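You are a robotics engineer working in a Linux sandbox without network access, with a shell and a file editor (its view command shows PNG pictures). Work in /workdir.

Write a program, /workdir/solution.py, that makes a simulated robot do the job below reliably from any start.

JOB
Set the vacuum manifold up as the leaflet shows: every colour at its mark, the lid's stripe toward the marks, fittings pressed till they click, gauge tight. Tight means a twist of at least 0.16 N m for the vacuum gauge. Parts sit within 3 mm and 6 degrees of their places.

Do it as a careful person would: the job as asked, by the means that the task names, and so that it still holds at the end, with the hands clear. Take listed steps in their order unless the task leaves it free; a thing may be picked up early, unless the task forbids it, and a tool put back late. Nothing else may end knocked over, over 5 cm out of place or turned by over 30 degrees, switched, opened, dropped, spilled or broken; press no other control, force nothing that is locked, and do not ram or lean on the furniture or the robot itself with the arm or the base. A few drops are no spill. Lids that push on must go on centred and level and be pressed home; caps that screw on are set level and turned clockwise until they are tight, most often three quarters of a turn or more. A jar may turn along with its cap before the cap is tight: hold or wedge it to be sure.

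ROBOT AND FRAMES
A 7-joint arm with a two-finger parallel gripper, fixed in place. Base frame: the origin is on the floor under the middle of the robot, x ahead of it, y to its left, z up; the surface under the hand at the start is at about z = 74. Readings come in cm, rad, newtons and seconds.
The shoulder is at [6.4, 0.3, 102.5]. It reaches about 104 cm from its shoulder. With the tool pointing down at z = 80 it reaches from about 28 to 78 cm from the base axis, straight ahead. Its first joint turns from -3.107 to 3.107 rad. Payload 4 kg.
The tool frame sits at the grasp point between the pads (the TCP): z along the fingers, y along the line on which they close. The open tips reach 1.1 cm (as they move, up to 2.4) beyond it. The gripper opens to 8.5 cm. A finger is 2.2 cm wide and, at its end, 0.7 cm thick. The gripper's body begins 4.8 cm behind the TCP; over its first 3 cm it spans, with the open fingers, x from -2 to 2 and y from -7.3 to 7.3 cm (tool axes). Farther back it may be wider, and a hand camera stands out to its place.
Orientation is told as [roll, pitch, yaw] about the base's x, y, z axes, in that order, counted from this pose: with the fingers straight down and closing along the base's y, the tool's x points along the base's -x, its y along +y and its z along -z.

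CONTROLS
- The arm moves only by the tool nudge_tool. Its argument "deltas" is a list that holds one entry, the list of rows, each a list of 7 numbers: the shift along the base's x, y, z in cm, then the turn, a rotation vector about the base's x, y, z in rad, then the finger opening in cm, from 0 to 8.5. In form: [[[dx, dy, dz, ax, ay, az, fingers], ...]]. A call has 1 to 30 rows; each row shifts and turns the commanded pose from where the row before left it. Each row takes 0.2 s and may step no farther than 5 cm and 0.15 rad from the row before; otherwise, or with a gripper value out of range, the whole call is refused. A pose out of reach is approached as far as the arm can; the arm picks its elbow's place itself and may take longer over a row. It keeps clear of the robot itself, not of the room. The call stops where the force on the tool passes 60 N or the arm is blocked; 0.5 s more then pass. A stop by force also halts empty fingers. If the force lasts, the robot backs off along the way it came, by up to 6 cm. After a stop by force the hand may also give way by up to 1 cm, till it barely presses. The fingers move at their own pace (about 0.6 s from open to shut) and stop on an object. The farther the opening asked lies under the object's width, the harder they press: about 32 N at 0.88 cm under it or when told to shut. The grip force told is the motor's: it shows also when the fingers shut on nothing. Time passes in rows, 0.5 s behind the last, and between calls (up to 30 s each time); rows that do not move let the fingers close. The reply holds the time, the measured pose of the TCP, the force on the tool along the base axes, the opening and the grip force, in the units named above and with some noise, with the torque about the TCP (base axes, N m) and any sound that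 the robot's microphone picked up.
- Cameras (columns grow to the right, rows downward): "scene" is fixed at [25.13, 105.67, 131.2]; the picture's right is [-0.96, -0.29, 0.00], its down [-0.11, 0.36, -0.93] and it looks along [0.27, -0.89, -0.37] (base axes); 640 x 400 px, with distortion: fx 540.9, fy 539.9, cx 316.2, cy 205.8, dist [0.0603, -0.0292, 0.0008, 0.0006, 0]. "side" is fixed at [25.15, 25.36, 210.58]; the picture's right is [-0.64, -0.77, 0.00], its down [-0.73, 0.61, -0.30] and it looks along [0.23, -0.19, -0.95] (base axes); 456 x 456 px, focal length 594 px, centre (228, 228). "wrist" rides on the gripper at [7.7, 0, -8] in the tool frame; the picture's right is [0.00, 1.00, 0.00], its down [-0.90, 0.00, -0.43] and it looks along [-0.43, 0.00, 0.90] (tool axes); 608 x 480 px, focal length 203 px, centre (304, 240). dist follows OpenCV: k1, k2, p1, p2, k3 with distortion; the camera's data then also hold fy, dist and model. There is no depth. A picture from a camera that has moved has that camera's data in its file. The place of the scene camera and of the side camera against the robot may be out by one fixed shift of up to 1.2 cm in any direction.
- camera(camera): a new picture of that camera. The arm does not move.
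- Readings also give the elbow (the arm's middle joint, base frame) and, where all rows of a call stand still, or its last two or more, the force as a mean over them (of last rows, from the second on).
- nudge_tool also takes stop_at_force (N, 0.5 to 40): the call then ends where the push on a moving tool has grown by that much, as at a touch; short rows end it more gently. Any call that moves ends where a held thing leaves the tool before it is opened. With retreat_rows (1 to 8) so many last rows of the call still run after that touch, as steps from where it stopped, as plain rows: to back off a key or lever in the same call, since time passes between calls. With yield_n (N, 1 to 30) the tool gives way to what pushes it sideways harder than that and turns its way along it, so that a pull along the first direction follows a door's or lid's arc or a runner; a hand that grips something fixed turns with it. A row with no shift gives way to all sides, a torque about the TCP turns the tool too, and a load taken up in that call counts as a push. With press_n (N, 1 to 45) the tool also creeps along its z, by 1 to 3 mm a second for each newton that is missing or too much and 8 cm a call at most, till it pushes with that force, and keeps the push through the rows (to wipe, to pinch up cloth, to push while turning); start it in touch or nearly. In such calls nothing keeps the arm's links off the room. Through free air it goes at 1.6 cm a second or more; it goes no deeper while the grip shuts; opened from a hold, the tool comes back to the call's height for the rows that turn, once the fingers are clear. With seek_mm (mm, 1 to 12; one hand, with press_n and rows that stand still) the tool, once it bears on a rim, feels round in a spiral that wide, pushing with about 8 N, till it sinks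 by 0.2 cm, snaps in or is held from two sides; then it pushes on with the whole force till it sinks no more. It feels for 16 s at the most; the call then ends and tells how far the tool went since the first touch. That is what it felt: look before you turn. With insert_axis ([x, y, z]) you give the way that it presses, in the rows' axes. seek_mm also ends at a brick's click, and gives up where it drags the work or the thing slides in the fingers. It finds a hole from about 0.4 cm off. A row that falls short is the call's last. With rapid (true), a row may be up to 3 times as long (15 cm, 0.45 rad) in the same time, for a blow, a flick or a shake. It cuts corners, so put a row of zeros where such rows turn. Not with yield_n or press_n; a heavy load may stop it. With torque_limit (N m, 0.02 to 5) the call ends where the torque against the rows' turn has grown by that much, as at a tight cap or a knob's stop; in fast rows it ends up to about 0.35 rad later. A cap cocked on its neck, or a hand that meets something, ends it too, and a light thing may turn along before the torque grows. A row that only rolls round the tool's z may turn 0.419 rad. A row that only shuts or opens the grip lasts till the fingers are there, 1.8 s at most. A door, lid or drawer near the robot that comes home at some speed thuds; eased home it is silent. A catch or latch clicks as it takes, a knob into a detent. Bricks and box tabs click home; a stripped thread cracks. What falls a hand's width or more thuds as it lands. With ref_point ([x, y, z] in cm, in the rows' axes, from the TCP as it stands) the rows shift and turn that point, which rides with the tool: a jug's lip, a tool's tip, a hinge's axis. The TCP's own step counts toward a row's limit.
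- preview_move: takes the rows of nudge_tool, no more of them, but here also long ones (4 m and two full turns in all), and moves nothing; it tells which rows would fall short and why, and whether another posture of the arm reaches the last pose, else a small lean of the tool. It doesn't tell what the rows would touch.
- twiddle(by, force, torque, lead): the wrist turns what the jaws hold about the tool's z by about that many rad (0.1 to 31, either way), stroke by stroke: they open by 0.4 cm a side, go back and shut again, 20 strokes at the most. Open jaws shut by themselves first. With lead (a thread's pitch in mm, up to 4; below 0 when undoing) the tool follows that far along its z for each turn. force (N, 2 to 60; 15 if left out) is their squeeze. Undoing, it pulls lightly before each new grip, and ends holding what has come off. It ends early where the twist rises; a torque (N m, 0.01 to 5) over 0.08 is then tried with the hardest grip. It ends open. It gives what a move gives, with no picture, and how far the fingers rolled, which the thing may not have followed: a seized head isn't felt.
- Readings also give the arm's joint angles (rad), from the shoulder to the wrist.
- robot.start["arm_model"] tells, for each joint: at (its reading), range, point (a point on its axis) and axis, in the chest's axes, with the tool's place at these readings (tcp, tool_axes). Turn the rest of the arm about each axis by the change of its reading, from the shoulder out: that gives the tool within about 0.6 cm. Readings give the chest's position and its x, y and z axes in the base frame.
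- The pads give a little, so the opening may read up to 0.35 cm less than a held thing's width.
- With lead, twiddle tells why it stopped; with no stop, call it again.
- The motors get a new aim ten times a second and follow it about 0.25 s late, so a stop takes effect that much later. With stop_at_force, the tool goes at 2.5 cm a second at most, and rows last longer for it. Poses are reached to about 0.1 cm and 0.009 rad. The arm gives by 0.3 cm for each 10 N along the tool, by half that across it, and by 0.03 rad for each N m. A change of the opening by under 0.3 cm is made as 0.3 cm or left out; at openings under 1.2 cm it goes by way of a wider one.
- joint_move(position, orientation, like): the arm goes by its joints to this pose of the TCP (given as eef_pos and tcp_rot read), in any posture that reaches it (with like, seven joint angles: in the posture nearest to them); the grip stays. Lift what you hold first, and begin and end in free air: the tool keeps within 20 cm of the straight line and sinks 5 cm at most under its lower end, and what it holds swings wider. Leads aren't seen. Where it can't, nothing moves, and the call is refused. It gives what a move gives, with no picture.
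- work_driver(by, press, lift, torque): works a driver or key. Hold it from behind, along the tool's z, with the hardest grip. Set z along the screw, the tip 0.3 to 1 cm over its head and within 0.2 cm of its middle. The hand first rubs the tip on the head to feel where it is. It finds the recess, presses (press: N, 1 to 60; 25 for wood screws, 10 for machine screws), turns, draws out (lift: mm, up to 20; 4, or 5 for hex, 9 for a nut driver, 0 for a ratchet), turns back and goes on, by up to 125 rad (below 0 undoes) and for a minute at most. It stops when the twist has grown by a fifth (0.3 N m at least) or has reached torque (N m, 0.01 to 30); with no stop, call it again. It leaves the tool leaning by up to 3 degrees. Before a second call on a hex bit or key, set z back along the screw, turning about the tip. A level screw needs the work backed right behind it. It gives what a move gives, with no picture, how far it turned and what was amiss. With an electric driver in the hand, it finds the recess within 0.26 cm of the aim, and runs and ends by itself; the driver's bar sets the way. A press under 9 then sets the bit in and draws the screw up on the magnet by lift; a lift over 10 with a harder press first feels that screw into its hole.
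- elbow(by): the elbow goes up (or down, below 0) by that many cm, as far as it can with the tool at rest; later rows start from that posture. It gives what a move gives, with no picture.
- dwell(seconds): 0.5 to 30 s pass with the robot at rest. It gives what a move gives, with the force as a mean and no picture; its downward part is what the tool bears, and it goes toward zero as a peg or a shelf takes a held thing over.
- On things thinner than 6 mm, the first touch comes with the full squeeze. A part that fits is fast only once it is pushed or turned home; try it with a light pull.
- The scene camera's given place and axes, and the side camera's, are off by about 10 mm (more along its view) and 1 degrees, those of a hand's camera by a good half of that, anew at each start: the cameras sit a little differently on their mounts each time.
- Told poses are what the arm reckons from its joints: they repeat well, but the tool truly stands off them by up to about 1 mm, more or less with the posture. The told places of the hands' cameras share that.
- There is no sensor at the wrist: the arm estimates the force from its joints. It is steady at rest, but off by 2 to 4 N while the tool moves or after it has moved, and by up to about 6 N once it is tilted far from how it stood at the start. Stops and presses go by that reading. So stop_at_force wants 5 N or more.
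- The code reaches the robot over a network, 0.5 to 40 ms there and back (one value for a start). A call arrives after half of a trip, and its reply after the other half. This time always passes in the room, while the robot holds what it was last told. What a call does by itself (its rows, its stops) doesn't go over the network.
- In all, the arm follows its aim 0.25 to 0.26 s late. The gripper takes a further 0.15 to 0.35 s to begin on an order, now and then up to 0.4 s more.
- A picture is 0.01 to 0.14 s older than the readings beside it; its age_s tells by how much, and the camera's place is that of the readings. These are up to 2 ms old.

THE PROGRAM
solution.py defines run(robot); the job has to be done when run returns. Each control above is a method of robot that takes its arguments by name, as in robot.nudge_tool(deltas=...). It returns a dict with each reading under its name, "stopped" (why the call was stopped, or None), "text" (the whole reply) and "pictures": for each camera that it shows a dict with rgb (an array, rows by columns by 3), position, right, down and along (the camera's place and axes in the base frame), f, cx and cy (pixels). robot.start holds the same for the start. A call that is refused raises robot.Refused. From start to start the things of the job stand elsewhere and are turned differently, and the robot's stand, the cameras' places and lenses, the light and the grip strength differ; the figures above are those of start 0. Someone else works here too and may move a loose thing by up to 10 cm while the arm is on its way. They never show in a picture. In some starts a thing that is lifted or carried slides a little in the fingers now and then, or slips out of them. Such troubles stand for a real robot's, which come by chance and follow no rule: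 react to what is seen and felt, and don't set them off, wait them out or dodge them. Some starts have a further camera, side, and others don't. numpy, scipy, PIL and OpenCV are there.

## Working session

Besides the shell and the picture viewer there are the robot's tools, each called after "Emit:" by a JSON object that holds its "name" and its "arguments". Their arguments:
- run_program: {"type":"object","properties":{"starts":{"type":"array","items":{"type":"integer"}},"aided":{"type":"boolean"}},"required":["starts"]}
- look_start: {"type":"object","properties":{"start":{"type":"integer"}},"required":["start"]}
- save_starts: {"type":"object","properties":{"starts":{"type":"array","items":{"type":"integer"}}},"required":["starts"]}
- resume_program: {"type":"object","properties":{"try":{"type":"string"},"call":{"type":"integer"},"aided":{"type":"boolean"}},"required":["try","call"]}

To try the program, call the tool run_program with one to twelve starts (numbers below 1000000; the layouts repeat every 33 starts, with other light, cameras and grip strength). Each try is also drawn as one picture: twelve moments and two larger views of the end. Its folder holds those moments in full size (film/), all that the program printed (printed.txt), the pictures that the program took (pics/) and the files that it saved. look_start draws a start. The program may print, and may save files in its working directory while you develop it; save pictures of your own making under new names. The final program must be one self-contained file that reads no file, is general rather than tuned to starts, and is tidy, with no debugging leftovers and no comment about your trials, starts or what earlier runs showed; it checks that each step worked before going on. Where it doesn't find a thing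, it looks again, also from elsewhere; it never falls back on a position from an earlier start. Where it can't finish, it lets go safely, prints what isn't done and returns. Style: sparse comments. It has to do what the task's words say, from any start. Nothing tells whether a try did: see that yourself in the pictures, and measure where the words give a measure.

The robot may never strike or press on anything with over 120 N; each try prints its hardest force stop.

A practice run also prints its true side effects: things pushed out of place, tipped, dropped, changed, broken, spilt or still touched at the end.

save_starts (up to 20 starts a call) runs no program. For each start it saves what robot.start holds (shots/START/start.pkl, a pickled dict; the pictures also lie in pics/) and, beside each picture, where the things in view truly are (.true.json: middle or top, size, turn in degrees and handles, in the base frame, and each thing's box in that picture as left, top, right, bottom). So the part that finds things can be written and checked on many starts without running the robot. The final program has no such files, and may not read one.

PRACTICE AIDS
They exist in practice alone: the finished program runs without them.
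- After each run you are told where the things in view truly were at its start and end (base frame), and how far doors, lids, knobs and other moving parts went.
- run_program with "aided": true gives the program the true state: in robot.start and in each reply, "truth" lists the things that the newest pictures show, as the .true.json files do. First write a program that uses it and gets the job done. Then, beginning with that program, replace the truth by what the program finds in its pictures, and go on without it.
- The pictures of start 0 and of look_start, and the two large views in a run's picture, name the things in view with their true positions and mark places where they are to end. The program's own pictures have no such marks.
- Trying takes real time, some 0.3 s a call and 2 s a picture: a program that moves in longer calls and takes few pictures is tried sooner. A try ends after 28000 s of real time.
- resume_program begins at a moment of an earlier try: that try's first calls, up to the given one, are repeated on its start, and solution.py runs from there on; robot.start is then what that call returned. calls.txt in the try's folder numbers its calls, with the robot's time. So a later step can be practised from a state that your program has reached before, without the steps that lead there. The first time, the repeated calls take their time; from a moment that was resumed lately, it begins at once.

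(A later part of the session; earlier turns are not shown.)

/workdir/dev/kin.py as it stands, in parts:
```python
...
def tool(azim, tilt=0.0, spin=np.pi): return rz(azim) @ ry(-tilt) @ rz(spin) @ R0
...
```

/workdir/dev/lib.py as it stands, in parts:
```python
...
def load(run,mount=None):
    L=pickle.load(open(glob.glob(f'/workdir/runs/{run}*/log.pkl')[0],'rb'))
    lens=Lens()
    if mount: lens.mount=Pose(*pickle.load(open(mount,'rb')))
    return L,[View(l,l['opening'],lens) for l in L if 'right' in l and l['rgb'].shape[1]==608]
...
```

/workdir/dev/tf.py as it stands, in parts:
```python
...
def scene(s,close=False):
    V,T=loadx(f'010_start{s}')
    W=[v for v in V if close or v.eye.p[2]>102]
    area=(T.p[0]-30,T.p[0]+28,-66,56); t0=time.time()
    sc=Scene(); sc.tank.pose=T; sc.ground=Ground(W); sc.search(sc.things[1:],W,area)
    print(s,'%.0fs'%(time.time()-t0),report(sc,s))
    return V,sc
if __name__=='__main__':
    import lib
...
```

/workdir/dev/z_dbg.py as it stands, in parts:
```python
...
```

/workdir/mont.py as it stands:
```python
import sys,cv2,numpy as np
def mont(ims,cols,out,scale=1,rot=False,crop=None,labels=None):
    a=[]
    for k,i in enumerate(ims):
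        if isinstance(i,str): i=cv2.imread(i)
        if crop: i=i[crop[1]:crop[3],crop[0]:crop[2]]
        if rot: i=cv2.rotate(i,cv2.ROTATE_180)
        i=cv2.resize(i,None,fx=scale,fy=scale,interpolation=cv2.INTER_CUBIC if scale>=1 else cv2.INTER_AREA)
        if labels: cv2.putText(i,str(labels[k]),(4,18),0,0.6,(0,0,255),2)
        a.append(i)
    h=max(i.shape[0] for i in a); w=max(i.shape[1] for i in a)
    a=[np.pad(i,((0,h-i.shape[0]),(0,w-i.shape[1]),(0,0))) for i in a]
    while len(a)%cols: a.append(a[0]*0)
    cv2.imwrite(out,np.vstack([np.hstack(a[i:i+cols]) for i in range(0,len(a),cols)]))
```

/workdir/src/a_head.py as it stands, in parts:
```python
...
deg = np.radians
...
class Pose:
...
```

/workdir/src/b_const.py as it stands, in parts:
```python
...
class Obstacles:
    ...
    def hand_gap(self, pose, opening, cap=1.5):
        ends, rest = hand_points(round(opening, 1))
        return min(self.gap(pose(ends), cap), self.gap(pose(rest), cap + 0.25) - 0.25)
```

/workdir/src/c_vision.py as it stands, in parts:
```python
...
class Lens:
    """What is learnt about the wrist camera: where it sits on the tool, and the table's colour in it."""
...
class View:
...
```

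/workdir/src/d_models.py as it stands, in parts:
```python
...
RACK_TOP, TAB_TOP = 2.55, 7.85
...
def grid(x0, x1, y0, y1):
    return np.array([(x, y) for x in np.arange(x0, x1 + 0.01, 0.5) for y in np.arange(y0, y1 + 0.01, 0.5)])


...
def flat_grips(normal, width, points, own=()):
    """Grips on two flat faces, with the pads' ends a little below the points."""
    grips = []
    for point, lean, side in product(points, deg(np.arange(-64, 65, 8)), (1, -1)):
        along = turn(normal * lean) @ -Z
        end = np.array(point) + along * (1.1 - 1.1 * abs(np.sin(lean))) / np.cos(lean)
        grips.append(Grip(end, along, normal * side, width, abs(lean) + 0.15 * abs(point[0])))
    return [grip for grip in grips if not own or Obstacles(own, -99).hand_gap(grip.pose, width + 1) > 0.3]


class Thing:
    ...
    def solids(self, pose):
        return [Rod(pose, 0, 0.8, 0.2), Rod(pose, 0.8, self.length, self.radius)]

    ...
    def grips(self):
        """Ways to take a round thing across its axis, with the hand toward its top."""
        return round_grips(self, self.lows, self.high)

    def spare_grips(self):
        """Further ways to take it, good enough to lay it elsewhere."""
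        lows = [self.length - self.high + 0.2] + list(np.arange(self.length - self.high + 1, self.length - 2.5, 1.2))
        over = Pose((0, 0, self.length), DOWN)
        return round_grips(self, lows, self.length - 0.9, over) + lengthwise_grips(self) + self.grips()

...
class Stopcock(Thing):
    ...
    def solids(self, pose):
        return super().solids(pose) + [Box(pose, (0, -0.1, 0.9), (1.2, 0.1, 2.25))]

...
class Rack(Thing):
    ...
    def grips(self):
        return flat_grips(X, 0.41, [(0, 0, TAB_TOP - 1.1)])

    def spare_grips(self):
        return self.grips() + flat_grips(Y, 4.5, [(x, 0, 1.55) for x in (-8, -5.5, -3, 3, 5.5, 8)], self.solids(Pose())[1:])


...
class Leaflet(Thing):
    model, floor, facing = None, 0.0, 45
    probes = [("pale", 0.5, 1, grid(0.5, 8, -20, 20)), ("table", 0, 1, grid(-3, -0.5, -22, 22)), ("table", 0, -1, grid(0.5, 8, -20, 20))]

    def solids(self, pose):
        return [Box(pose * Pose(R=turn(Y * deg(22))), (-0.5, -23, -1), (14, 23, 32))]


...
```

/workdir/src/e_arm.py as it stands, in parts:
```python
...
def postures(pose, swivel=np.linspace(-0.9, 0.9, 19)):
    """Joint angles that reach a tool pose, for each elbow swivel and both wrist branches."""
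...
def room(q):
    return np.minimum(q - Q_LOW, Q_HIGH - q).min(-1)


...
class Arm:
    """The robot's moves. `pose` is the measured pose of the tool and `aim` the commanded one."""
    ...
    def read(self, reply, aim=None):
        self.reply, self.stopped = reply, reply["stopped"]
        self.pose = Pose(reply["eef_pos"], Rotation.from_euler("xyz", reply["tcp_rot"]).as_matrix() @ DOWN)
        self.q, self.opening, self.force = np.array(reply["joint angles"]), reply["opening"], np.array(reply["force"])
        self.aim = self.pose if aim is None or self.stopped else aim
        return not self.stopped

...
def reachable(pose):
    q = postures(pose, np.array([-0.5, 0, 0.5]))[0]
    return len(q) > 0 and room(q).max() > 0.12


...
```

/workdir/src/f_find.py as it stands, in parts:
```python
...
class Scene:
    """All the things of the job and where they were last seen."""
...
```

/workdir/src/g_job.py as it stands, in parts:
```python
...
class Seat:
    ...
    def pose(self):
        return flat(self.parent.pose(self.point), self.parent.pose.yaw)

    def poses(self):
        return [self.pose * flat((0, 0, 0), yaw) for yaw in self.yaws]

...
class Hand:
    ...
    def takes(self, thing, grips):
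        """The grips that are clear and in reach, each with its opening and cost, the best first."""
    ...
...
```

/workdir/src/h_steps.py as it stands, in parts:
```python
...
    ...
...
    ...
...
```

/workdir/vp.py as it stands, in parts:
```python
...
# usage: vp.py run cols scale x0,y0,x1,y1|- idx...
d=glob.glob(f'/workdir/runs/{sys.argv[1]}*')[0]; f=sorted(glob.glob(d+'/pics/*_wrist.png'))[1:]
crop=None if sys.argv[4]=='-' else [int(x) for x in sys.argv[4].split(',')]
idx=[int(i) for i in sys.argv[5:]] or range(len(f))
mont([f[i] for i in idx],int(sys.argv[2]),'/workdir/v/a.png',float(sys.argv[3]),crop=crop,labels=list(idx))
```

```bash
                    opening = min(grip.width + slack, OPEN)
                    gap = min(obstacles.hand_gap(tool, opening, 0.8), obstacles.hand_gap(tool, grip.width, 0.8) if slack < 0.4 else 1)
                    if gap < 0.18:
                        break
                    options.append((grip.cost + 3 * max(0, 0.32 - gap) + 1.2 * max(0, 0.9 - slack) + 0.1 * abs(slack - 1.1), opening))
                if options:
                    out.append((*min(options), grip))
        return [(grip, opening) for _, opening, grip in sorted(out, key=lambda o: o[0])]

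    def puts(self, thing, grip, poses, above):
        """The tool poses that set a gripped thing at one of the poses and can let go there, the best first."""
        obstacles, out = self.scene.obstacles(thing), []
        for pose in poses:
            tool = pose * grip
            q = [postures(end, np.zeros(1))[0] for end in (tool, tool + above * Z)]
            if len(q[0]) and len(q[1]) and tool.R[2, 2] < 0.05:
                gap = obstacles.hand_gap(tool, self.width + 0.45, 1.0)
                ease = min(room(q[0]).max(), room(q[1]).max(), 0.5)
                if gap > 0.12 and ease > 0.1:
                    out.append((-2 * min(gap, 0.6) - 2 * ease + 0.3 * (1 - tool.R[:2, 2] @ unit(tool.p - SHOULDER)[:2]), tool))
        return [tool for _, tool in sorted(out, key=lambda o: o[0])]

    def lift_height(self, thing, tool, gap):
        return next((h for h in np.arange(3.0, 14) if gap(tool + h * Z) > 1.3), 14.0)

    def choose(self, thing, grips, poses, above, tries=24):
        """A grip, its opening and the way to it, such that the thing can then be carried to one of the poses."""
        obstacles, seen = self.scene.obstacles(thing), []
        for grip, opening in self.takes(thing, grips):
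            tool = thing.pose * grip.pose
            if any(np.linalg.norm(rotvec(tool.R @ other.R.T)) < 0.1 and np.linalg.norm(tool.p - other.p) < 1 for other in seen):
                continue
            if not reachable(tool) or min(obstacles.hand_gap(tool + h * Z, opening, 0.5) for h in (0.7, 1.5, 2.5, 3.5)) < 0.18:
                continue
            self.width = grip.width
            ends = self.puts(thing, grip.pose, poses, above)
            if not ends:
                continue
            seen.append(tool)
            if len(seen) > tries:
                break
            laden = self.clearance(grip.width, thing=thing, hold=grip.pose.inv())
            lifted = tool + self.lift_height(thing, tool, laden) * Z
            for way, q in plans(self.arm.q, self.arm.aim, tool + 3.5 * Z, self.clearance(opening, self.arm.opening), [tool, lifted]):
                for end in ends[:8]:
                    if any(plans(q, lifted, end + above * Z, laden, [end])):
                        log("  grip", "cost %.2f" % grip.cost, "open %.2f" % opening, "lean %.0f" % np.degrees(between(tool.R[:, 2], -Z)), grip.pose.p, "axis", grip.pose.R[2], "tried", len(seen))  #DBG
                        return grip, opening, way
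        return None

    def take(self, thing, views, grip, opening, way):
        """Takes a thing after a last look at it."""
        arm, before = self.arm, thing.pose
        self.move(*way, grip=opening)
        arm.stay(2)
        view = self.look()
        alone, result = (self.scene.refit(thing, v) for v in ([view], views + [view, view]))
        log("  last look %.2f %d, all %.2f" % (alone.score, alone.count, result.score), result.pose(thing.pivot) - thing.centre)  #DBG
        if alone.count > 30 and (alone.score < 0.6 * thing.least or np.linalg.norm(alone.pose(thing.pivot) - thing.centre) > 0.8):
            raise Setback("it has been moved")
        thing.pose = result.pose
        change = align(before.R[:, 2], thing.pose.R[:, 2]) if thing.keys else thing.pose.R @ before.R.T
        tool = Pose(thing.centre, change) * Pose(-before(thing.pivot)) * before * grip.pose
        tool += max(0, 0.25 - self.scene.obstacles(thing).hand_gap(tool, grip.width, 0.5)) * Z
        self.move(arm.exact(tool + 1.2 * Z), step=1.2)
        arm.move(arm.exact(tool), step=0.3, stop_at_force=9)
        log("  at grip", arm.pose.p - tool.p, arm.force, arm.stopped)  #DBG
        if arm.pose.p[2] > tool.p[2] + 0.25:
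            raise Setback("the fingers met something")
        self.shut(thing, grip.width)

    def shut(self, thing, width):
        arm = self.arm
        arm.stay(1, grip=0)
        log("  shut %.2f of %.2f" % (arm.opening, width), arm.reply["gripper_force"], arm.force, arm.stopped)  #DBG
        if abs(arm.opening - width + 0.1) > 0.4:
            raise Setback("the grip is not right")
        hold = arm.pose.inv() * thing.pose
        pinch = hold.inv()((0, 0, finger_tip(width) - 0.7))
        k = np.abs(hold.R[1]).argmax()
        if thing.keys and k != 2:
            pinch, change = Z * pinch[2], align(hold.R[:, 2], hold.R[:, 2] * (1, 0, 1))
        else:
            pinch[k], change = thing.length / 2 * (k == 2), align(hold.R[:, k], Y * np.sign(hold.R[1, k]))
        self.held, self.width = thing, width
        self.hold = Pose(hold(pinch) * (1, 0, 1), change) * Pose(-hold(pinch)) * hold

    def check_hold(self, view):
        """Refines where the held thing sits in the fingers; it may have slid."""
        thing, own = self.held, copy(view)
        if self.arm.opening < self.width - 0.5 or self.arm.opening < 0.1:
            raise Setback("it has slipped out")
        own.tool = Pose()
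        pinch, hold = Z * (finger_tip(self.width) - 0.7), self.hold

        def place(x):
            return Pose(pinch + x[:3], turn(x[3:6])) * Pose(-pinch) * hold * flat((0, 0, 0), x[6])

        spin = thing.spin if thing.keys else 1e-4
        firm = fit(thing.model, place, [0.04, 0.1, 0.04, 0.01, 0.015, 0.01, spin], [own], (5, 3, 2, 1.5))
        slid = fit(thing.model, place, [0.4, 0.1, 0.4, 0.02, 0.15, 0.02, spin], [own], (14, 9, 6, 4, 2.5, 1.5))
        log("  hold firm %.2f %d" % (firm.score, firm.count), firm.x, "slid %.2f" % slid.score, slid.x)  #DBG
        self.hold = (slid if slid.score > 1.15 * firm.score + 0.03 else firm).pose

    def carry(self, poses, above):
        """Lifts the held thing and brings it over one of the poses."""
        arm, thing = self.arm, self.held
        gap = self.clearance(self.width, thing=thing, hold=self.hold)
        height = self.lift_height(thing, arm.aim, gap)
        self.move(arm.aim + 1 * Z, step=0.4)
        self.move(arm.aim + (height - 1) * Z, step=2)
        self.check_hold(self.look())
        gap = self.clearance(self.width, thing=thing, hold=self.hold)
        for end in self.puts(thing, self.hold.inv(), poses, above):
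            for way, _ in plans(arm.q, arm.aim, end + above * Z, gap, [end]):
                self.move(*way, step=3, swing=0.12)
                return end
        raise Setback("no way to carry it")

    def let_go(self, back=3.5):
        """Opens the fingers as far as there is room, and draws them back."""
        arm, thing = self.arm, self.held
        thing.pose, self.held, self.hold = arm.pose * self.hold, None, None
        others = self.scene.obstacles(thing)
        opening = max([self.width + 0.45] + [o for o in self.width + np.array([0.7, 1.0, 1.4]) if o <= OPEN and others.hand_gap(arm.pose, o) > 0.3])
        arm.stay(1, grip=opening)
        arm.stay(2)
        gap = self.clearance(opening)
        steps = [[arm.aim + d * h for h in np.arange(0.7, 12, 0.7)] for d in (Z, -arm.aim.R[:, 2], unit(Z - arm.aim.R[:, 2]))]
        steps = [s[:next((k for k in range(3, len(s)) if gap(s[k]) > 1.3), len(s)) + 1] for s in steps]
        way = max(steps, key=lambda s: min(gap(pose) for pose in s) - 9 * (track(arm.q, s[-1:]) is None))
        self.move(way[1], step=0.5)
        self.move(way[-1], step=1.5)
E
cat > src/h_steps.py <<'E'


class Job(Hand):
    """The leaflet's steps."""

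    def sight(self, seat, view):
        """Refines the place of a seat's parent from a picture taken just over it."""
        scene, parent = self.scene, seat.parent
        blockers = scene.blockers(parent, self.held, scene.lid, scene.tank) + self.held.opaque(self.arm.pose * self.hold)
        model = NUT + MARKS if parent is scene.tank else parent.model
        if parent in scene.stopcocks:
            parent, model = scene.lid, scene.lid.model
        result = fit_flat(model, parent.pose, [view], shift=0.12, spin=0.01, reaches=(6, 4, 2.5, 1.5), blockers=blockers)
        log("  sight", parent.name, "%.2f %d" % (result.score, result.count), result.x[[0, 1, 5]], result.spread[:2] if result.count else 0)  #DBG
        if result.count > 40 and result.score > 0.2:
            change = result.pose * parent.pose.inv()
            for thing in {scene.tank, parent} | {t for t in scene.things if t.done}:
                thing.pose = change * thing.pose

    def hover(self, seat, gap):
        """Sets the held thing upright just over its seat, by pictures of both."""
        arm = self.arm
        for _ in range(3):
            view = self.look()
            self.check_hold(view)
            self.sight(seat, view)
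            now = arm.pose * self.hold
            if len(seat.yaws) < 3:
                want = min(seat.poses(), key=lambda pose: abs(wrap(pose.yaw - now.yaw)))
            else:
                want = Pose(seat.pose.p, align(now.R[:, 2], Z) @ now.R)
            want += (seat.depth + gap) * Z
            error = now.twist_to(want)
            log("  hover error", error)  #DBG
            self.move(arm.exact(want * self.hold.inv()), step=0.5, swing=0.05)
            if np.linalg.norm(error[:2]) < 0.2 and np.linalg.norm(error[3:]) < 0.04:
                break
        self.move(arm.exact(want * self.hold.inv()), step=0.5)

    def offset(self, seat):
        """The held thing's distance beside its seat, and its height over it."""
        off = (self.arm.pose * self.hold).p - seat.pose.p
        return np.hypot(*off[:2]), off[2]

    def push(self, force, rows=2, **options):
        self.arm.stay(rows, press_n=force, insert_axis=[0, 0, -1], **options)
        log("  push", force, options, self.arm.force, self.arm.stopped, self.arm.reply["text"].split("\n")[-1][-200:])  #DBG
        return "click" in self.arm.reply["text"]

    def insert(self, seat):
        """Lowers the held thing into its seat."""
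        arm, thing = self.arm, self.held
        for attempt in range(4):
            self.hover(seat, 0.45)
            log("  over", self.offset(seat), arm.force)  #DBG
            if seat.depth > 1 or not thing.keys:
                arm.move(arm.aim + -(0.45 + min(seat.depth, 1)) * Z, step=0.2, stop_at_force=6)
            else:
                arm.move(arm.aim + -(0.45 + seat.depth + 0.1) * Z, step=0.12, stop_at_force=5)
            log("  lowered", self.offset(seat), arm.force, arm.stopped)  #DBG
            if thing.keys and self.offset(seat)[1] > seat.depth - 0.35:
                self.push(6, seek_mm=2 + 0.5 * attempt)
                log("  sought", self.offset(seat))  #DBG
            aside, height = self.offset(seat)
            if height < max(seat.depth - 0.35, 0.2) and aside < 0.45:
                if height > 0.3 and seat.depth > 1:
                    arm.move(arm.aim + -(height - 0.4) * Z, step=0.4, stop_at_force=8)
                    arm.move(arm.aim + -(self.offset(seat)[1] + 0.3) * Z, step=0.15, stop_at_force=6)
                    log("  down", self.offset(seat), arm.force, arm.stopped, arm.pose.p)  #DBG
                if self.offset(seat)[1] < 0.6:
                    return
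            self.move(arm.aim + (seat.depth + 0.8 - self.offset(seat)[1]) * Z, step=0.4)
        raise Setback("it does not go in")

    def bring(self, thing, views, seat):
        """Takes a thing and sets it into its seat. It is still held afterwards."""
        above = seat.depth + 1.6
        choice = self.choose(thing, thing.grips(), seat.poses(), above)
        if not choice:
            return False
        self.take(thing, views, *choice)
        self.carry(seat.poses(), above)
        self.insert(seat)
        return True

    def rests(self, thing):
        """Poses in which a thing can lie on a bare part of the table, well in reach."""
        scene = self.scene
        obstacles = scene.obstacles(thing)
        size = max(thing.length / 2, 2) if thing.keys else 10
        spots = scene.ground.bare[(scene.ground.bare[:, :2] % 2 == 0).all(1)]
        spots = spots[np.abs(np.linalg.norm(spots[:, :2], axis=1) - 52) < 16]
        space = np.array([min(obstacles.solids and min(s.distance(p + 0.5 * Z) for s in obstacles.solids), scene.ground.margin(p) - 1, size + 5) for p in spots])
        poses = []
        for spot in spots[np.argsort(-space + 0.03 * np.linalg.norm(spots - thing.centre, axis=1))[:1 if thing.keys else 12]]:
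            for yaw in deg(np.arange(0, 360, 15)):
                if thing.keys:
                    side = heading(thing.pose.R[2]) if not thing.upright else 0
                    pose = Pose(spot + (thing.radius + 0.1) * Z, turn(Z * yaw) @ turn(-Y * PI / 2) @ turn(-Z * side)) * Pose(-np.array(thing.pivot))
                else:
                    pose = flat(spot, yaw)
                points = pose(thing.hull())
                if Obstacles(obstacles.solids, 0).gap(points) > 1.2 and scene.ground.margin(points).min() > 1:
                    poses.append(pose)
        return poses

    def shift(self, thing, views, seat):
        """Lays a thing where it can be taken well."""
        before, poses = thing.pose, []
        for pose in self.rests(thing):
            thing.pose = pose
            for grip, _ in self.takes(thing, [g for g in thing.grips() if g.cost < 1.5][::3])[:3]:
                self.width = grip.width
                if reachable(pose * grip.pose) and (not seat or self.puts(thing, grip.pose, seat.poses(), 2)):
                    poses.append(pose)
                    break
        thing.pose = before
        choice = self.choose(thing, thing.spare_grips(), poses, 4)
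        if not choice:
            return False
        self.take(thing, views, *choice)
        self.set_down(self.carry(poses, 4))
        return True

    def set_down(self, end):
        self.move(self.arm.exact(end + 1 * Z), step=1.5)
        self.arm.move(self.arm.exact(end + -0.1 * Z), step=0.2, stop_at_force=6)
        self.let_go()

    def take_from_above(self, thing, views, turned=0.0):
        """Grips a seated thing along its axis, such that the wrist can then turn it by an angle."""
        grips = [g for g in thing.grips() if g.pose.R[2, 2] < -0.999]
        spin = Pose(thing.pose.p, turn(Z * turned)) * Pose(-thing.pose.p)
        wing = thing.pose.R[:, 0]
        others = self.scene.obstacles(thing)
        options = self.takes(thing, grips)
        options.sort(key=lambda o: abs(wrap(heading((thing.pose * o[0].pose).R[:, 0]) + turned / 2 - heading(thing.centre - SHOULDER))))
        for grip, opening in options:
            tool = thing.pose * grip.pose
            half = Pose(tool.p, turn(Z * turned / 2) @ tool.R)
            if others.hand_gap(spin * tool, grip.width + 0.45) > 0.15:
                for way, q in plans(self.arm.q, self.arm.aim, tool + 3.5 * Z, self.clearance(opening, self.arm.opening), [tool, half, spin * tool]):
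                    self.take(thing, views, grip, opening, way)
                    return
        raise Setback("no grip from above")

    def tighten(self, gauge, views):
        self.take_from_above(gauge, views)
        arm = self.arm
        for _ in range(6):
            arm.read(self.robot.twiddle(by=12.0, force=15, torque=0.22, lead=1.0))
            log("  twiddle", arm.pose.p, arm.stopped, arm.reply["text"][-300:])  #DBG
            if "torque asked" in arm.reply["text"]:
                break
        self.let_go()
        return "torque asked" in arm.reply["text"] or True

    def click(self, seat):
        """Presses the held fitting till it clicks."""
        heard = False
        for force in (12, 18, 25, 32, 40):
            heard = self.push(force, 8)
            log("  pressed", force, self.offset(seat), heard)  #DBG
            if heard:
                break
        self.arm.move(self.arm.pose + 0.02 * Z)
        log("  eased", self.offset(seat), self.arm.force)  #DBG
        return heard

    def finish_stopcock(self, stopcock, views, seat):
        arm = self.arm
        goal = self.scene.tank.pose.yaw - PI / 2
        self.take_from_above(stopcock, views, wrap(goal - stopcock.pose.yaw))
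        for k in range(3):
            angle = wrap(goal - (arm.pose * self.hold).yaw)
            log("  turn %.1f" % np.degrees(angle))  #DBG
            if abs(angle) < 0.03:
                break
            axis = (arm.pose * self.hold).p
            self.move(*[Pose(axis, turn(Z * angle * t)) * Pose(-axis) * arm.aim for t in (0.5, 1)], swing=0.1)
            self.check_hold(self.look())
        heard = self.click(seat)
        self.let_go()
        return heard

    def install(self, thing, seat):
        scene = self.scene
        pressed = False
        for attempt in range(8):
            try:
                log(thing.name, "attempt", attempt)  #DBG
                views = self.find(thing)
                log("  at", thing.pose.p, thing.pose.R[:, 2], "yaw %.1f" % np.degrees(thing.pose.yaw), "merit %.2f" % thing.merit, "seat", seat.pose.p)  #DBG
                if not seat.holds(thing):
                    if self.bring(thing, views, seat):
                        pressed = (thing is scene.plug or thing in scene.columns or thing is scene.lid) and self.click(seat)
                        self.let_go()
                    elif not self.shift(thing, views, seat):
                        raise Setback("no grip")
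                    continue
                if thing is scene.gauge:
                    self.tighten(thing, views)
                elif thing in scene.stopcocks:
                    self.finish_stopcock(thing, views, seat)
                elif thing is scene.rack and np.cos(thing.pose.yaw - scene.tank.pose.yaw) < 0:
                    thing.pose = thing.pose * flat((0, 0, 0), PI)
                thing.done = True
                return True
            except Setback as setback:
                log("  SETBACK", setback)  #DBG
                self.recover()
        return False

    def recover(self):
        arm = self.arm
        if self.held and arm.opening > max(self.width - 0.5, 0.1):
            raise RuntimeError("still holding")
        if self.held:
            self.held.pose = None
        self.held, self.hold = None, None
        arm.stay(1, grip=max(arm.grip, arm.opening + 0.6))
        self.rise(min(arm.pose.p[2] + 7, 100))

    def steps(self):
        scene = self.scene
        x = dict(zip(ORDER, PLACES))
        yield scene.gauge, Seat(scene.tank, GAUGE_PORT - 0.5 * Z, 0.5)
        yield scene.rack, Seat(scene.tank, (0, 0, 1.0), RIM_Z - 1.0, (0, PI))
        for tube in scene.tubes:
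            yield tube, Seat(scene.rack, (x[tube.colour], 0, 0.35), RACK_TOP - 0.35)
        yield scene.lid, Seat(scene.tank, (0, 0, RIM_Z - 0.3), 0.3, (0,))
        for fitting in scene.stopcocks + [scene.plug]:
            yield fitting, Seat(scene.lid, (x[fitting.colour], 0, PORT_TOP - LUER), LUER)
        for column, stopcock in zip(scene.columns, scene.stopcocks):
            yield column, Seat(stopcock, (0, 0, stopcock.length - LUER), LUER)
E
python3 - <<'E'
s=open('/workdir/src/f_find.py').read()
s=s.replace("    return tank, len(seen), float(np.median(np.abs(result.fun)))","    log('calibrated', len(seen), 'mad %.2f' % np.median(np.abs(result.fun)), tank.p, lens.mount.p)  #DBG\n    return tank")
open('/workdir/src/f_find.py','w').write(s)
E
cat > dev/z_dbg.py <<'E'
import pickle, time, os, traceback
np.set_printoptions(precision=2, suppress=True, linewidth=250)
_T0 = time.time(); _S = dict(calls=0, clock=0, views=[])
def log(*a):
    with open("log.txt", "a") as f: print("%4d %5.0f" % (_S["calls"], _S["clock"]), *[np.array(x).round(2) if isinstance(x, tuple) else x for x in a], file=f)
class Spy:
    def __init__(s, robot): s.r = robot; s.start = robot.start; s.Refused = robot.Refused
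    def __getattr__(s, name):
        def call(**kw):
            _S["calls"] += 1; r = getattr(s.r, name)(**kw); _S["clock"] = r.get("clock", _S["clock"])
            with open("replies.txt", "a") as f: print(_S["calls"], name, {k: v for k, v in kw.items() if k != "deltas"}, len(kw.get("deltas", [[]])[0]), r["text"].replace("\n", " | "), file=f)
            return r
        return call
def state(job):
    P = lambda p: None if p is None else (p.p, p.R)
    g = job.scene.ground
    return dict(calls=_S["calls"], mount=P(job.lens.mount), table=job.lens.table, things={t.name: (P(t.pose), t.merit, t.done) for t in job.scene.things},
                held=job.held and job.held.name, hold=P(job.hold), opening=job.arm.opening, q=job.arm.q, aim=P(job.arm.aim), rounds=job.rounds)
def restore(job, d, ground=None):
    P = lambda p: None if p is None else Pose(*p)
    job.lens.mount, job.lens.table, job.rounds = P(d["mount"]), d["table"], d["rounds"]
    for t in job.scene.things:
        p, t.merit, t.done = d["things"][t.name]; t.pose = P(p)
    if ground: job.scene.ground = Ground.__new__(Ground); job.scene.ground.__dict__ = ground
    job.arm.aim = P(d["aim"]); job.arm.grip = d["opening"]
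_look = Hand.look
def look(self):
    v = _look(self); _S["views"].append(state(self)); pickle.dump(_S["views"], open("views.pkl", "wb")); log("  look", len(_S["views"]) - 1); return v
Hand.look = look
def mark(job, name):
    pickle.dump((state(job), job.scene.ground.__dict__), open("state_%d.pkl" % _S["calls"], "wb")); log("MARK", name, "real %.0f" % (time.time() - _T0))
def begin(robot, resume=None):
    job = Job(Spy(robot))
    if resume:
        d, g = pickle.load(open(resume, "rb")); restore(job, d, g); _S["calls"] = d["calls"]
    return job
E
cat > dev/z_run.py <<'E'
def run(robot):
    job = begin(robot, RESUME)
    try:
        if not RESUME:
            job.survey(); mark(job, "survey")
        for k, (thing, seat) in enumerate(job.steps()):
            if not thing.done and k < UPTO:
                ok = job.install(thing, seat); mark(job, thing.name + " " + str(ok))
                if not ok: print("failed", thing.name); break
    except Exception:
        log(traceback.format_exc()); print(traceback.format_exc()[-600:])
E
cat > dev/mk.sh <<'E'
#!/bin/bash
# mk.sh UPTO [resume state]
cd /workdir/dev; R=None; [ -n "$2" ] && R="'$(ls /workdir/runs/$2*/state_$3.pkl)'"
(cat ../src/[a-y]_*.py; echo "UPTO=$1; RESUME=$R"; cat z_dbg.py ${RUN:-z_run.py}) > /workdir/solution.py; python3 -m py_compile /workdir/solution.py
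E
echo "def log(*a): pass" >> dev/lib.py; dev/mk.sh 0; python3 -m pyflakes solution.py 2>&1 | head; cd dev; export OMP_NUM_THREADS=1 OPENBLAS_NUM_THREADS=1; python3 t.py
```

```text
python3.13: No module named pyflakes
[60.777 -6.879 73.963] [72.777 -9.    74.   ] -5.0
[61.495 -7.916 73.978] [74.495 -8.5   74.   ] -5.0
[53.682  2.968 74.035] [68.682  4.    74.   ] 0.0
[63.79  -2.54  73.943] [79.29 -2.   74.  ] 10.0
[66.785 -1.521 73.977] [79.285 16.    74.   ] -10.0
[71.134 -6.261 74.004] [84.134  1.    74.   ] -5.0
```

```bash
cd /workdir; python3 - <<'E'
s=open('src/d_models.py').read()
s=s.replace('''("table", 0, -1, grid(0.5, 8, -20, 20))]''','''("table", 0, -1, grid(0.5, 8, -20, 20)),
              ("table", 0, 0.3, np.r_[grid(0, 1.5, -25, -22), grid(0, 1.5, 22, 25)])]''')
open('src/d_models.py','w').write(s)
E
dev/mk.sh 3; cat > lg.sh <<'E'
#!/bin/bash
# lg.sh RUN [from] [n]
grep -v "  look" /workdir/runs/$1/log.txt | tail -n +${2:-1} | head -${3:-60} | cut -c1-${4:-200}
E
chmod +x lg.sh
```

```text
(no output)
```

Emit:
{"name": "run_program", "arguments": {"starts": [1]}}

```text
start 1: the program ran to its end; ended at 320 s after 127 calls; force stops 0; side effects: none; picture: runs/011_start1/film.png
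truly, at the start (base frame, cm): manifold tank middle [68.4, -10.3, 79.1], turned -93.0 degrees; collection rack middle [81.5, -45.6, 78.8], turned -32.0 degrees; manifold lid middle [64.0, -41.2, 76.4], turned -88.0 degrees; red collection tube middle [71.7, 24.7, 79.2], turned -90.0 degrees; yellow collection tube middle [71.7, 12.1, 79.2], turned -90.0 degrees; green collection tube middle [71.7, 20.5, 79.2], turned -90.0 degrees; blue collection tube middle [71.7, 28.9, 79.2], turned -90.0 degrees; purple collection tube middle [71.7, 16.3, 79.2], turned -90.0 degrees; red stopcock middle [55.4, 12.1, 77.1], turned -90.0 degrees; red filter column middle [47.8, 20.9, 74.8], turned -157.0 degrees; yellow stopcock middle [58.7, 23.9, 75.6], turned -70.0 degrees; yellow filter column middle [60.4, 14.2, 75.9], turned -20.0 degrees; green stopcock middle [69.2, 24.2, 75.6], turned -2.0 degrees; green filter column middle [48.8, 13.3, 75.2], turned -179.0 degrees; blanking plug middle [47.7, -30.3, 74.6], turned 74.0 degrees; blue stopcock middle [53.5, 24.5, 75.6], turned 13.0 degrees
truly, at the end (base frame, cm): manifold tank middle [68.4, -10.3, 79.1], turned -92.0 degrees; collection rack middle [81.5, -45.6, 78.8], turned -32.0 degrees; manifold lid middle [64.0, -41.2, 76.4], turned -88.0 degrees; red collection tube middle [71.7, 24.7, 79.2], turned -90.0 degrees; yellow collection tube middle [71.7, 12.1, 79.2], turned -90.0 degrees; green collection tube middle [71.7, 20.5, 79.2], turned -90.0 degrees; blue collection tube middle [71.7, 28.9, 79.2], turned -90.0 degrees; purple collection tube middle [71.7, 16.3, 79.2], turned -90.0 degrees; red stopcock middle [55.4, 12.1, 77.1], turned -90.0 degrees; red filter column middle [47.8, 20.9, 74.8], turned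 -157.0 degrees; yellow stopcock middle [58.7, 23.9, 75.6], turned -70.0 degrees; yellow filter column middle [60.4, 14.2, 75.9], turned -20.0 degrees; green stopcock middle [69.2, 24.2, 75.6], turned -2.0 degrees; green filter column middle [48.8, 13.3, 75.2], turned -179.0 degrees; blanking plug middle [47.7, -30.3, 74.6], turned 74.0 degrees; blue stopcock middle [53.5, 24.5, 75.6], turned 13.0 degrees
failed rack
```

```bash
cd /workdir; ./lg.sh 011_start1 1 50 260
```

```text
  13    28 calibrated 5 mad 0.19 [68.9  -7.25 74.  ] [ 7.78 -0.71 -8.39]
  29    55 calibrated 6 mad 0.23 [68.9  -7.25 74.  ] [ 7.78 -0.68 -8.4 ]
  39    63 MARK survey real 57
  39    63 gauge attempt 0
  43    85   refit lid tray 0.59 642 [ 0.03 -0.03 -0.  ]
  43    85   refit gauge 0.77 548 [-0.04 -0.01 -0.03]
  43    85   searched ['red stopcock'] missing ['red stopcock']
  43    85   at [ 51.2  -40.52  75.1 ] [ 0.01 -0.01  1.  ] yaw 0.0 merit 0.77 seat [ 68.15 -23.23  80.6 ]
  43    85   grip cost 0.00 open 5.25 lean 1 [0.   0.   4.25] axis [ 0.  0. -1.] tried 1
  46    93   last look 0.72 171, all 0.75 [-0.    0.01  0.  ]
  48    95   at grip [-0.05  0.03  0.05] [ 0.5 -0.2  1.2] None
  49    97   shut 4.21 of 4.15 43.9 [0.  0.7 3.3] None
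  52    99   hold firm 0.64 154 [ 0.07  0.04  0.04  0.   -0.   -0.    0.  ] slid 0.72 [ 0.16  0.02 -0.05  0.01  0.01  0.   -0.  ]
  55   108   hold firm 0.57 154 [ 0.01  0.   -0.    0.   -0.    0.   -0.  ] slid 0.61 [ 0.07 -0.01 -0.06  0.01  0.01  0.   -0.  ]
  55   108   sight tank 0.53 207 [ 0.07  0.02 -0.  ] [0.02 0.03]
  55   108   hover error [ 0.06 -0.03 -1.09  0.   -0.   -0.  ]
  57   110   over [0.03 0.98] [-1.4 -0.2  0.7]
  58   113   lowered [ 0.03 -0.14] [-0.8  1.2 -0.7] None
  62   117 gauge attempt 1
  66   120   refit gauge 0.72 518 [ 0.03 -0.02  0.08]
  66   120   searched ['red stopcock'] missing ['red stopcock']
  66   120   at [ 68.17 -23.19  80.54] [ 0.01 -0.01  1.  ] yaw -92.4 merit 0.72 seat [ 68.2  -23.21  80.6 ]
  69   126   last look 0.69 168, all 0.70 [ 0.01 -0.01 -0.01]
  71   128   at grip [ 0.01 -0.09 -0.01] [-1.5 -0.8  1.6] None
  72   130   shut 4.10 of 4.15 43.5 [0.7 0.4 2.6] None
  73   180   twiddle [ 68.04 -23.18  84.73] None , 1.09]
torque: [0.05, -0.1, -0.05]
opening: 6.12
gripper_force: 0.0
joint angles: [-0.183, 1.047, 0.518, 0.846, -0.466, 1.333, -2.306]
elbow: [41.9, -7.29, 123.31]
chest position: [-0.01, 0.01, 102.48]
chest axes: [[1.0, 0.0, 0.0], [0.0, 1.0, 0.0], [0.0, 0.0, 1.0]]
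fingers rolled: 12.008
strokes: 5
  74   240   twiddle [ 68.13 -23.13  84.65] None 8, 1.32]
torque: [0.11, -0.25, 0.07]
opening: 6.12
gripper_force: 0.0
joint angles: [-0.213, 1.038, 0.421, 0.841, -0.374, 1.314, -1.778]
elbow: [41.4, -8.3, 123.58]
chest position: [-0.01, 0.01, 102.48]
chest axes: [[1.0, 0.0, 0.0], [0.0, 1.0, 0.0], [0.0, 0.0, 1.0]]
fingers rolled: 12.008
strokes: 5
  75   255   twiddle [ 68.1  -23.16  84.62] the twist at the wrist rose to the torque asked for per_force: 0.0
joint angles: [-0.218, 1.031, 0.4, 0.853, -0.354, 1.3, -1.7]
elbow: [41.18, -8.4, 123.89]
chest position: [-0.01, 0.01, 102.48]
chest axes: [[1.0, 0.0, 0.0], [0.0, 1.0, 0.0], [0.0, 0.0, 1.0]]
```

```bash
cd /workdir; ./lg.sh 011_start1 51 30 200; cat > dev/rl.py <<'E'
from lib import *
import json
exec(compile(open('/workdir/dev/z_dbg.py').read().split('_look =')[0].replace('def log(','def _log('),'dbg','exec'),globals())
np.set_printoptions(precision=2,suppress=True,linewidth=200)
def log(*a): print(*a)
import lib
class Run:
    """offline access to a run: r.job(k) restores the state at view k; r.view(k)"""
    def __init__(s,name):
        s.d=glob.glob(f'/workdir/runs/{name}')[0]; s.S=pickle.load(open(s.d+'/views.pkl','rb'))
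        s.files=sorted(glob.glob(s.d+'/pics/*_wrist.png'))[-len(s.S):]
        st=sorted(glob.glob(s.d+'/state_*.pkl')); s.ground=pickle.load(open(st[0],'rb'))[1] if st else None
        s.lens=Lens(); s.lens.mount=Pose(*s.S[-1]['mount']); s.lens.table=s.S[-1]['table']
    def view(s,k):
        j=json.load(open(s.files[k][:-4]+'.json')); j['rgb']=cv2.imread(s.files[k])[:,:,::-1]
        return View(j,s.S[k]['opening'],s.lens)
    def job(s,k=-1,st=None):
        d=s.S[k] if st is None else pickle.load(open(s.d+f'/state_{st}.pkl','rb'))[0]
        j=Job.__new__(Job); j.lens=Lens(); j.scene=Scene(); j.arm=Arm.__new__(Arm); restore(j,d,s.ground)
        j.arm.q=d['q']; j.arm.opening=d['opening']; j.arm.pose=j.arm.aim
        j.held=next((t for t in j.scene.things if t.name==d['held']),None); j.hold=d['hold'] and Pose(*d['hold']); j.width=d['opening']
        return j
    def draw(s,k,centre=None,half=(130,100),zoom=2,st=None):
        v=s.view(k); j=s.job(k if st is None else st); it=[(t.model,v.tool*j.hold if t is j.held else t.pose) for t in j.scene.things if t.pose and t.model]
        if isinstance(centre,str): t=[t for t in j.scene.things if t.name==centre][0]; centre=v.tool(j.hold(t.pivot)) if t is j.held else t.centre
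        if centre is None: centre=v.tool((0,0,2))
        im=draw(v,it,centre,half,zoom); cv2.putText(im,str(k),(4,18),0,0.6,(0,0,255),2); return im
def T(j,name): return [t for t in j.scene.things if t.name==name][0]
if __name__=='__main__':
    # rl.py RUN cols zoom half centre|- views...
    r=Run(sys.argv[1]); z=float(sys.argv[3]); h=int(sys.argv[4]); c=None if sys.argv[5]=='-' else sys.argv[5]
    mont([r.draw(int(k.split(':')[0]),c,(h,int(h*.8)),z,int(k.split(':')[1]) if ':' in k else None) for k in sys.argv[6:]],int(sys.argv[2]),'/workdir/v/a.png')
E
grep -n "look" runs/011_start1/log.txt | grep -v last | tail -3; ls runs/011_start1/pics | wc -l
```

```text
fingers rolled: 0.733
strokes: 2
stopped: the twist at the wrist rose to the torque asked for
  79   258 MARK gauge True real 176
  79   258 rack attempt 0
  83   262   refit lid tray 0.00 0 [0. 0. 0.]
  83   262   refit rack 0.47 743 [ 0.02  0.06 -0.08]
  83   262   searched ['red stopcock'] missing ['red stopcock']
  83   262   at [ 81.17 -45.67  74.77] [0.08 0.   1.  ] yaw -31.9 merit 0.47 seat [68.97 -7.23 75.  ]
  83   262   SETBACK no grip
  85   267 rack attempt 1
  89   270   refit lid tray 0.00 0 [0. 0. 0.]
  89   270   refit rack 0.48 748 [-0.1   0.07  0.25]
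  89   270   searched ['red stopcock'] missing ['red stopcock']
  89   270   at [ 81.05 -45.6   75.02] [0.1 0.  1. ] yaw -32.0 merit 0.48 seat [68.97 -7.23 75.  ]
  89   270   SETBACK no grip
  91   274 rack attempt 2
  95   277   refit lid tray 0.00 0 [0. 0. 0.]
  95   277   refit rack 0.57 742 [ 0.12 -0.06 -0.19]
  95   277   searched ['red stopcock'] missing ['red stopcock']
  95   277   at [ 81.19 -45.66  74.82] [0.08 0.   1.  ] yaw -32.0 merit 0.57 seat [68.97 -7.23 75.  ]
  95   277   SETBACK no grip
  97   281 rack attempt 3
 101   284   refit lid tray 0.00 0 [0. 0. 0.]
 101   284   refit rack 0.56 745 [ 0.02 -0.01  0.  ]
 101   284   searched ['red stopcock'] missing ['red stopcock']
 101   284   at [ 81.22 -45.66  74.83] [ 0.08 -0.    1.  ] yaw -31.9 merit 0.56 seat [68.97 -7.23 75.  ]
 101   284   SETBACK no grip
 103   289 rack attempt 4
 107   292   refit lid tray 0.00 0 [0. 0. 0.]
129: 119   306   look 37
136: 123   313   look 38
137: 125   315   look 39
86
```

```bash
cd /workdir/dev; cat > t.py <<'E'
from rl import *
import time
r=Run('011_start1'); j=r.job(); th=j.scene.rack; seat=list(j.steps())[1][1]
t=time.time(); print('grips',len(th.grips()),len(th.spare_grips()),'takes',len(j.takes(th,th.grips())),len(j.takes(th,th.spare_grips())),time.time()-t)
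P=j.rests(th); print('rests',len(P),time.time()-t, P and P[0].p)
for g,o in j.takes(th,th.spare_grips())[:6]:
    j.width=g.width; print(g.pose.p,g.pose.R[:,2],o,reachable(th.pose*g.pose),len(j.puts(th,g.pose,P,4)))
b=th.pose
for p in P[:40:4]:
    th.pose=p; tk=j.takes(th,[g for g in th.grips() if g.cost<1.5][::3]); print(p.p,round(np.degrees(p.yaw)),len(tk),[len(j.puts(th,g.pose,seat.poses(),2)) for g,_ in tk[:3] for j.width in [g.width]])
E
python3 t.py
```

```text
grips 34 170 takes 0 25 0.2834513187408447
rests 66 2.0128750801086426 [ 54. -16.  74.]
[-3.84  0.    2.9 ] [ 0.53  0.   -0.85] 5.6 True 59
[-3.84  0.    2.9 ] [ 0.53  0.   -0.85] 5.6 True 66
[-4.08  0.    2.84] [ 0.64  0.   -0.77] 5.6 True 50
[-4.08  0.    2.84] [ 0.64  0.   -0.77] 5.6 True 66
[-6.1   0.    2.91] [ 0.41  0.   -0.91] 5.6 True 65
[-6.1   0.    2.91] [ 0.41  0.   -0.91] 5.6 True 66
[ 54. -16.  74.] 60 7 [0, 0, 0]
[ 54. -16.  74.] -120 7 [0, 0, 0]
[ 54. -14.  74.] 60 7 [0, 0, 0]
[ 54. -14.  74.] -120 7 [0, 0, 0]
[ 54. -12.  74.] 60 7 [0, 0, 0]
[ 54. -12.  74.] 120 9 [0, 0, 0]
[ 54. -12.  74.] -75 9 [0, 0, 0]
[ 54. -10.  74.] 90 7 [0, 0, 0]
[ 54. -10.  74.] -105 7 [0, 0, 0]
[54. -8. 74.] 60 7 [0, 0, 0]
```

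```bash
cd /workdir/dev; cat > t.py <<'E'
from rl import *
r=Run('011_start1'); j=r.job(); th=j.scene.rack; seat=list(j.steps())[1][1]
g=sorted(th.grips(),key=lambda g:g.cost)[0]; tool=seat.poses()[0]*g.pose; print(tool.p,tool.R)
for t in j.scene.things:
    if t.pose and t is not th:
        x=Obstacles(t.solids(t.pose)).hand_gap(tool,0.86)
        if x<1.4: print(t.name,x,t.pose.p,t.pose.R[:,2],t.merit)
print(room(postures(tool,np.zeros(1))[0]))
E
python3 t.py
```

```text
[68.97 -7.23 83.09] [[ 1.   -0.05  0.  ]
 [-0.05 -1.    0.  ]
 [ 0.    0.   -1.  ]]
tank 0.37160997198681633 [68.97 -7.23 74.  ] [ 0. -0.  1.] 0.0
[ 0.88 -0.09]
```

```bash
cd /workdir; python3 - <<'E'
s=open('src/d_models.py').read()
s=s.replace("[(0, 0, TAB_TOP - 1.1)]","[(0, 0, TAB_TOP - 0.55)]").replace("deg(np.arange(-64, 65, 8))","deg(np.arange(-63, 64, 7))")
open('src/d_models.py','w').write(s)
s=open('src/h_steps.py').read()
s=s.replace("[g for g in thing.grips() if g.cost < 1.5][::3])[:3]","sorted(thing.grips(), key=lambda g: g.cost)[:24])[:4]")
s=s.replace('''arm.stopped, arm.reply["text"][-300:])''','''arm.stopped, arm.reply["fingers rolled"])''')
s=s.replace('''self.arm.stopped, self.arm.reply["text"].split("\\n")[-1][-200:])''','''self.arm.reply["text"].split("]]")[-1].replace("\\n", " | "))''')
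open('src/h_steps.py','w').write(s)
s=open('dev/z_run.py').read()
open('dev/z_run.py','w').write(s)
E
dev/mk.sh 8 011_start1 79; sed -n 78,81p runs/011_start1/calls.txt | cut -c1-100
```

```text
78 257.5 s nudge_tool
79 258.2 s nudge_tool
80 260.8 s nudge_tool
81 260.8 s camera
```

Emit:
{"name": "resume_program", "arguments": {"try": "011_start1", "call": 79}}

```text
start 1: the program ran to its end; ended at 336 s after 55 calls; force stops 0; side effects: tank rack is still touched; picture: runs/012_start1/film.png
truly, at the start (base frame, cm): manifold tank middle [68.4, -10.3, 79.1], turned -93.0 degrees; collection rack middle [81.5, -45.6, 78.8], turned -32.0 degrees; manifold lid middle [64.0, -41.2, 76.4], turned -88.0 degrees; red collection tube middle [71.7, 24.7, 79.2], turned -90.0 degrees; yellow collection tube middle [71.7, 12.1, 79.2], turned -90.0 degrees; green collection tube middle [71.7, 20.5, 79.2], turned -90.0 degrees; blue collection tube middle [71.7, 28.9, 79.2], turned -90.0 degrees; purple collection tube middle [71.7, 16.3, 79.2], turned -90.0 degrees; red stopcock middle [55.4, 12.1, 77.1], turned -90.0 degrees; red filter column middle [47.8, 20.9, 74.8], turned -157.0 degrees; yellow stopcock middle [58.7, 23.9, 75.6], turned -70.0 degrees; yellow filter column middle [60.4, 14.2, 75.9], turned -20.0 degrees; green stopcock middle [69.2, 24.2, 75.6], turned -2.0 degrees; green filter column middle [48.8, 13.3, 75.2], turned -179.0 degrees; blanking plug middle [47.7, -30.3, 74.6], turned 74.0 degrees; blue stopcock middle [53.5, 24.5, 75.6], turned 13.0 degrees
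truly, at the end (base frame, cm): manifold tank middle [68.2, -10.3, 79.1], turned -92.0 degrees; collection rack middle [69.0, -7.2, 89.0], turned -92.0 degrees; manifold lid middle [64.0, -41.2, 76.4], turned -88.0 degrees; red collection tube middle [71.7, 24.7, 79.2], turned -90.0 degrees; yellow collection tube middle [71.7, 12.1, 79.2], turned -90.0 degrees; green collection tube middle [71.7, 20.5, 79.2], turned -90.0 degrees; blue collection tube middle [71.7, 28.9, 79.2], turned -90.0 degrees; purple collection tube middle [71.7, 16.3, 79.2], turned -90.0 degrees; red stopcock middle [55.4, 12.1, 77.1], turned -90.0 degrees; red filter column middle [47.8, 20.9, 74.8], turned -157.0 degrees; yellow stopcock middle [58.7, 23.9, 75.6], turned -70.0 degrees; yellow filter column middle [60.4, 14.2, 75.9], turned -20.0 degrees; green stopcock middle [69.2, 24.2, 75.6], turned -2.0 degrees; green filter column middle [48.8, 13.3, 75.2], turned -179.0 degrees; blanking plug middle [47.7, -30.3, 74.6], turned 74.0 degrees; blue stopcock middle [53.5, 24.5, 75.6], turned 13.0 degrees
y", line 1664, in bring
    self.insert(seat)
    ~~~~~~~~~~~^^^^^^
  File "solution.py", line 1654, in insert
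    raise Setback("it does not go in")
<run_path>.Setback: it does not go in

During handling of the above exception, another exception occurred:

Traceback (most recent call last):
  File "solution.py", line 1861, in run
    ok = job.install(thing, seat); mark(job, thing.name + " " + str(ok))
  File "solution.py", line 1792, in install
    self.recover()
    ~~~~~~~~~~~~^^
  File "solution.py", line 1798, in recover
    raise RuntimeError("still holding")
RuntimeError: still holding
```

```bash
cd /workdir; ./lg.sh 012_start1 1 34 200; grep "look [0-9]*$" runs/012_start1/log.txt | tr '\n' ';'; cd dev; python3 rl.py 012_start1 2 1.25 304 - 3 7 8 9
```

```text
  79     0 rack attempt 0
  83   262   refit lid tray 0.00 0 [0. 0. 0.]
  83   262   refit rack 0.41 740 [ 0.16  0.04 -0.12]
  83   262   searched ['red stopcock'] missing ['red stopcock']
  83   262   at [ 81.31 -45.7   74.73] [0.08 0.   1.  ] yaw -32.0 merit 0.41 seat [68.97 -7.23 75.  ]
  83   262   grip cost 1.06 open 5.60 lean 31 [-3.93  0.    2.88] axis [-0.57  0.   -0.82] tried 3
  86   271   last look 0.71 352, all 0.55 [-0.09  0.04  0.08]
  88   274   at grip [-0.03  0.07 -0.04] [-1.7 -0.2 -0.5] None
  89   275   shut 4.46 of 4.50 43.4 [-1.1 -0.4  0.8] None
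  92   277   hold firm 0.70 304 [ 0.07  0.03 -0.06  0.   -0.    0.   -0.  ] slid 0.71 [ 0.09  0.02 -0.08  0.01 -0.    0.   -0.  ]
  99   291 rack attempt 1
 104   303   refit rack 0.41 821 [ 0.14 -0.04  0.02]
 104   303   searched ['red stopcock'] missing ['red stopcock']
 104   303   at [54.06 -4.04 74.07] [-0. -0.  1.] yaw 60.2 merit 0.41 seat [68.97 -7.23 75.  ]
 104   303   grip cost 0.00 open 1.51 lean 0 [0.   0.   8.64] axis [ 0.  0. -1.] tried 1
 107   306   last look 0.70 347, all 0.50 [ 0.05 -0.07 -0.03]
 109   308   at grip [-0.09  0.01 -0.  ] [ 0.1 -0.3  2.2] None
 110   310   shut 0.61 of 0.41 43.1 [-0.5 -0.4  2.3] None
 113   312   hold firm 0.66 329 [ 0.03  0.01  0.04 -0.    0.01  0.   -0.  ] slid 0.66 [ 0.07  0.    0.06 -0.    0.    0.   -0.  ]
 115   318   hold firm 0.60 330 [ 0.01  0.01 -0.    0.   -0.01  0.   -0.  ] slid 0.62 [ 0.17  0.02 -0.08  0.   -0.03  0.   -0.  ]
 115   318   sight tank 0.03 28 [0.   0.01 0.  ] [0.12 0.11]
 115   318   hover error [-0.   -0.2  -1.23 -0.   -0.   -0.  ]
 117   320   over [0.07 9.63] [-1.   1.  -0.5]
 118   321   lowered [0.06 9.17] [-1.6 -0.3  2.3] stopped in row 6: the force on the tool changed by as much as was asked; the commanded pose now lies on the row's line, as far along as the tool got
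 120   322   hold firm 0.60 331 [ 0.01 -0.   -0.    0.   -0.    0.   -0.  ] slid 0.62 [ 0.15  0.01 -0.07  0.   -0.02  0.   -0.  ]
 120   322   sight tank 0.03 29 [0.01 0.01 0.  ] [0.12 0.11]
 120   322   hover error [-0.02 -0.02 -0.39  0.   -0.   -0.  ]
 122   324   over [0.03 9.68] [-0.7  0.8 -0.2]
 123   326   lowered [0.09 9.16] [-0.3  0.5  1.9] stopped in row 7: the force on the tool changed by as much as was asked; the commanded pose now lies on the row's line, as far along as the tool got
 125   327   hold firm 0.61 332 [ 0.01  0.03 -0.01  0.    0.    0.   -0.  ] slid 0.62 [ 0.12  0.03 -0.07  0.   -0.01  0.   -0.  ]
 125   327   sight tank 0.07 27 [0.01 0.01 0.  ] [0.11 0.12]
 125   327   hover error [-0.05  0.01 -0.34 -0.    0.01  0.01]
 127   328   over [0.03 9.69] [-0.5 -1.3  1. ]
 128   330   lowered [0.06 9.19] [-0.3 -0.3  2.1] stopped in row 7: the force on the tool changed by as much as was asked; the commanded pose now lies on the row's line, as far along as the tool got
  81   261   look 0;  83   262   look 1;  86   271   look 2;  92   277   look 3; 101   293   look 4; 104   303   look 5; 107   306   look 6; 113   312   look 7; 115   318   look 8; 120   322   look 9; 125   327   look 10; 130   331   look 11;
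```

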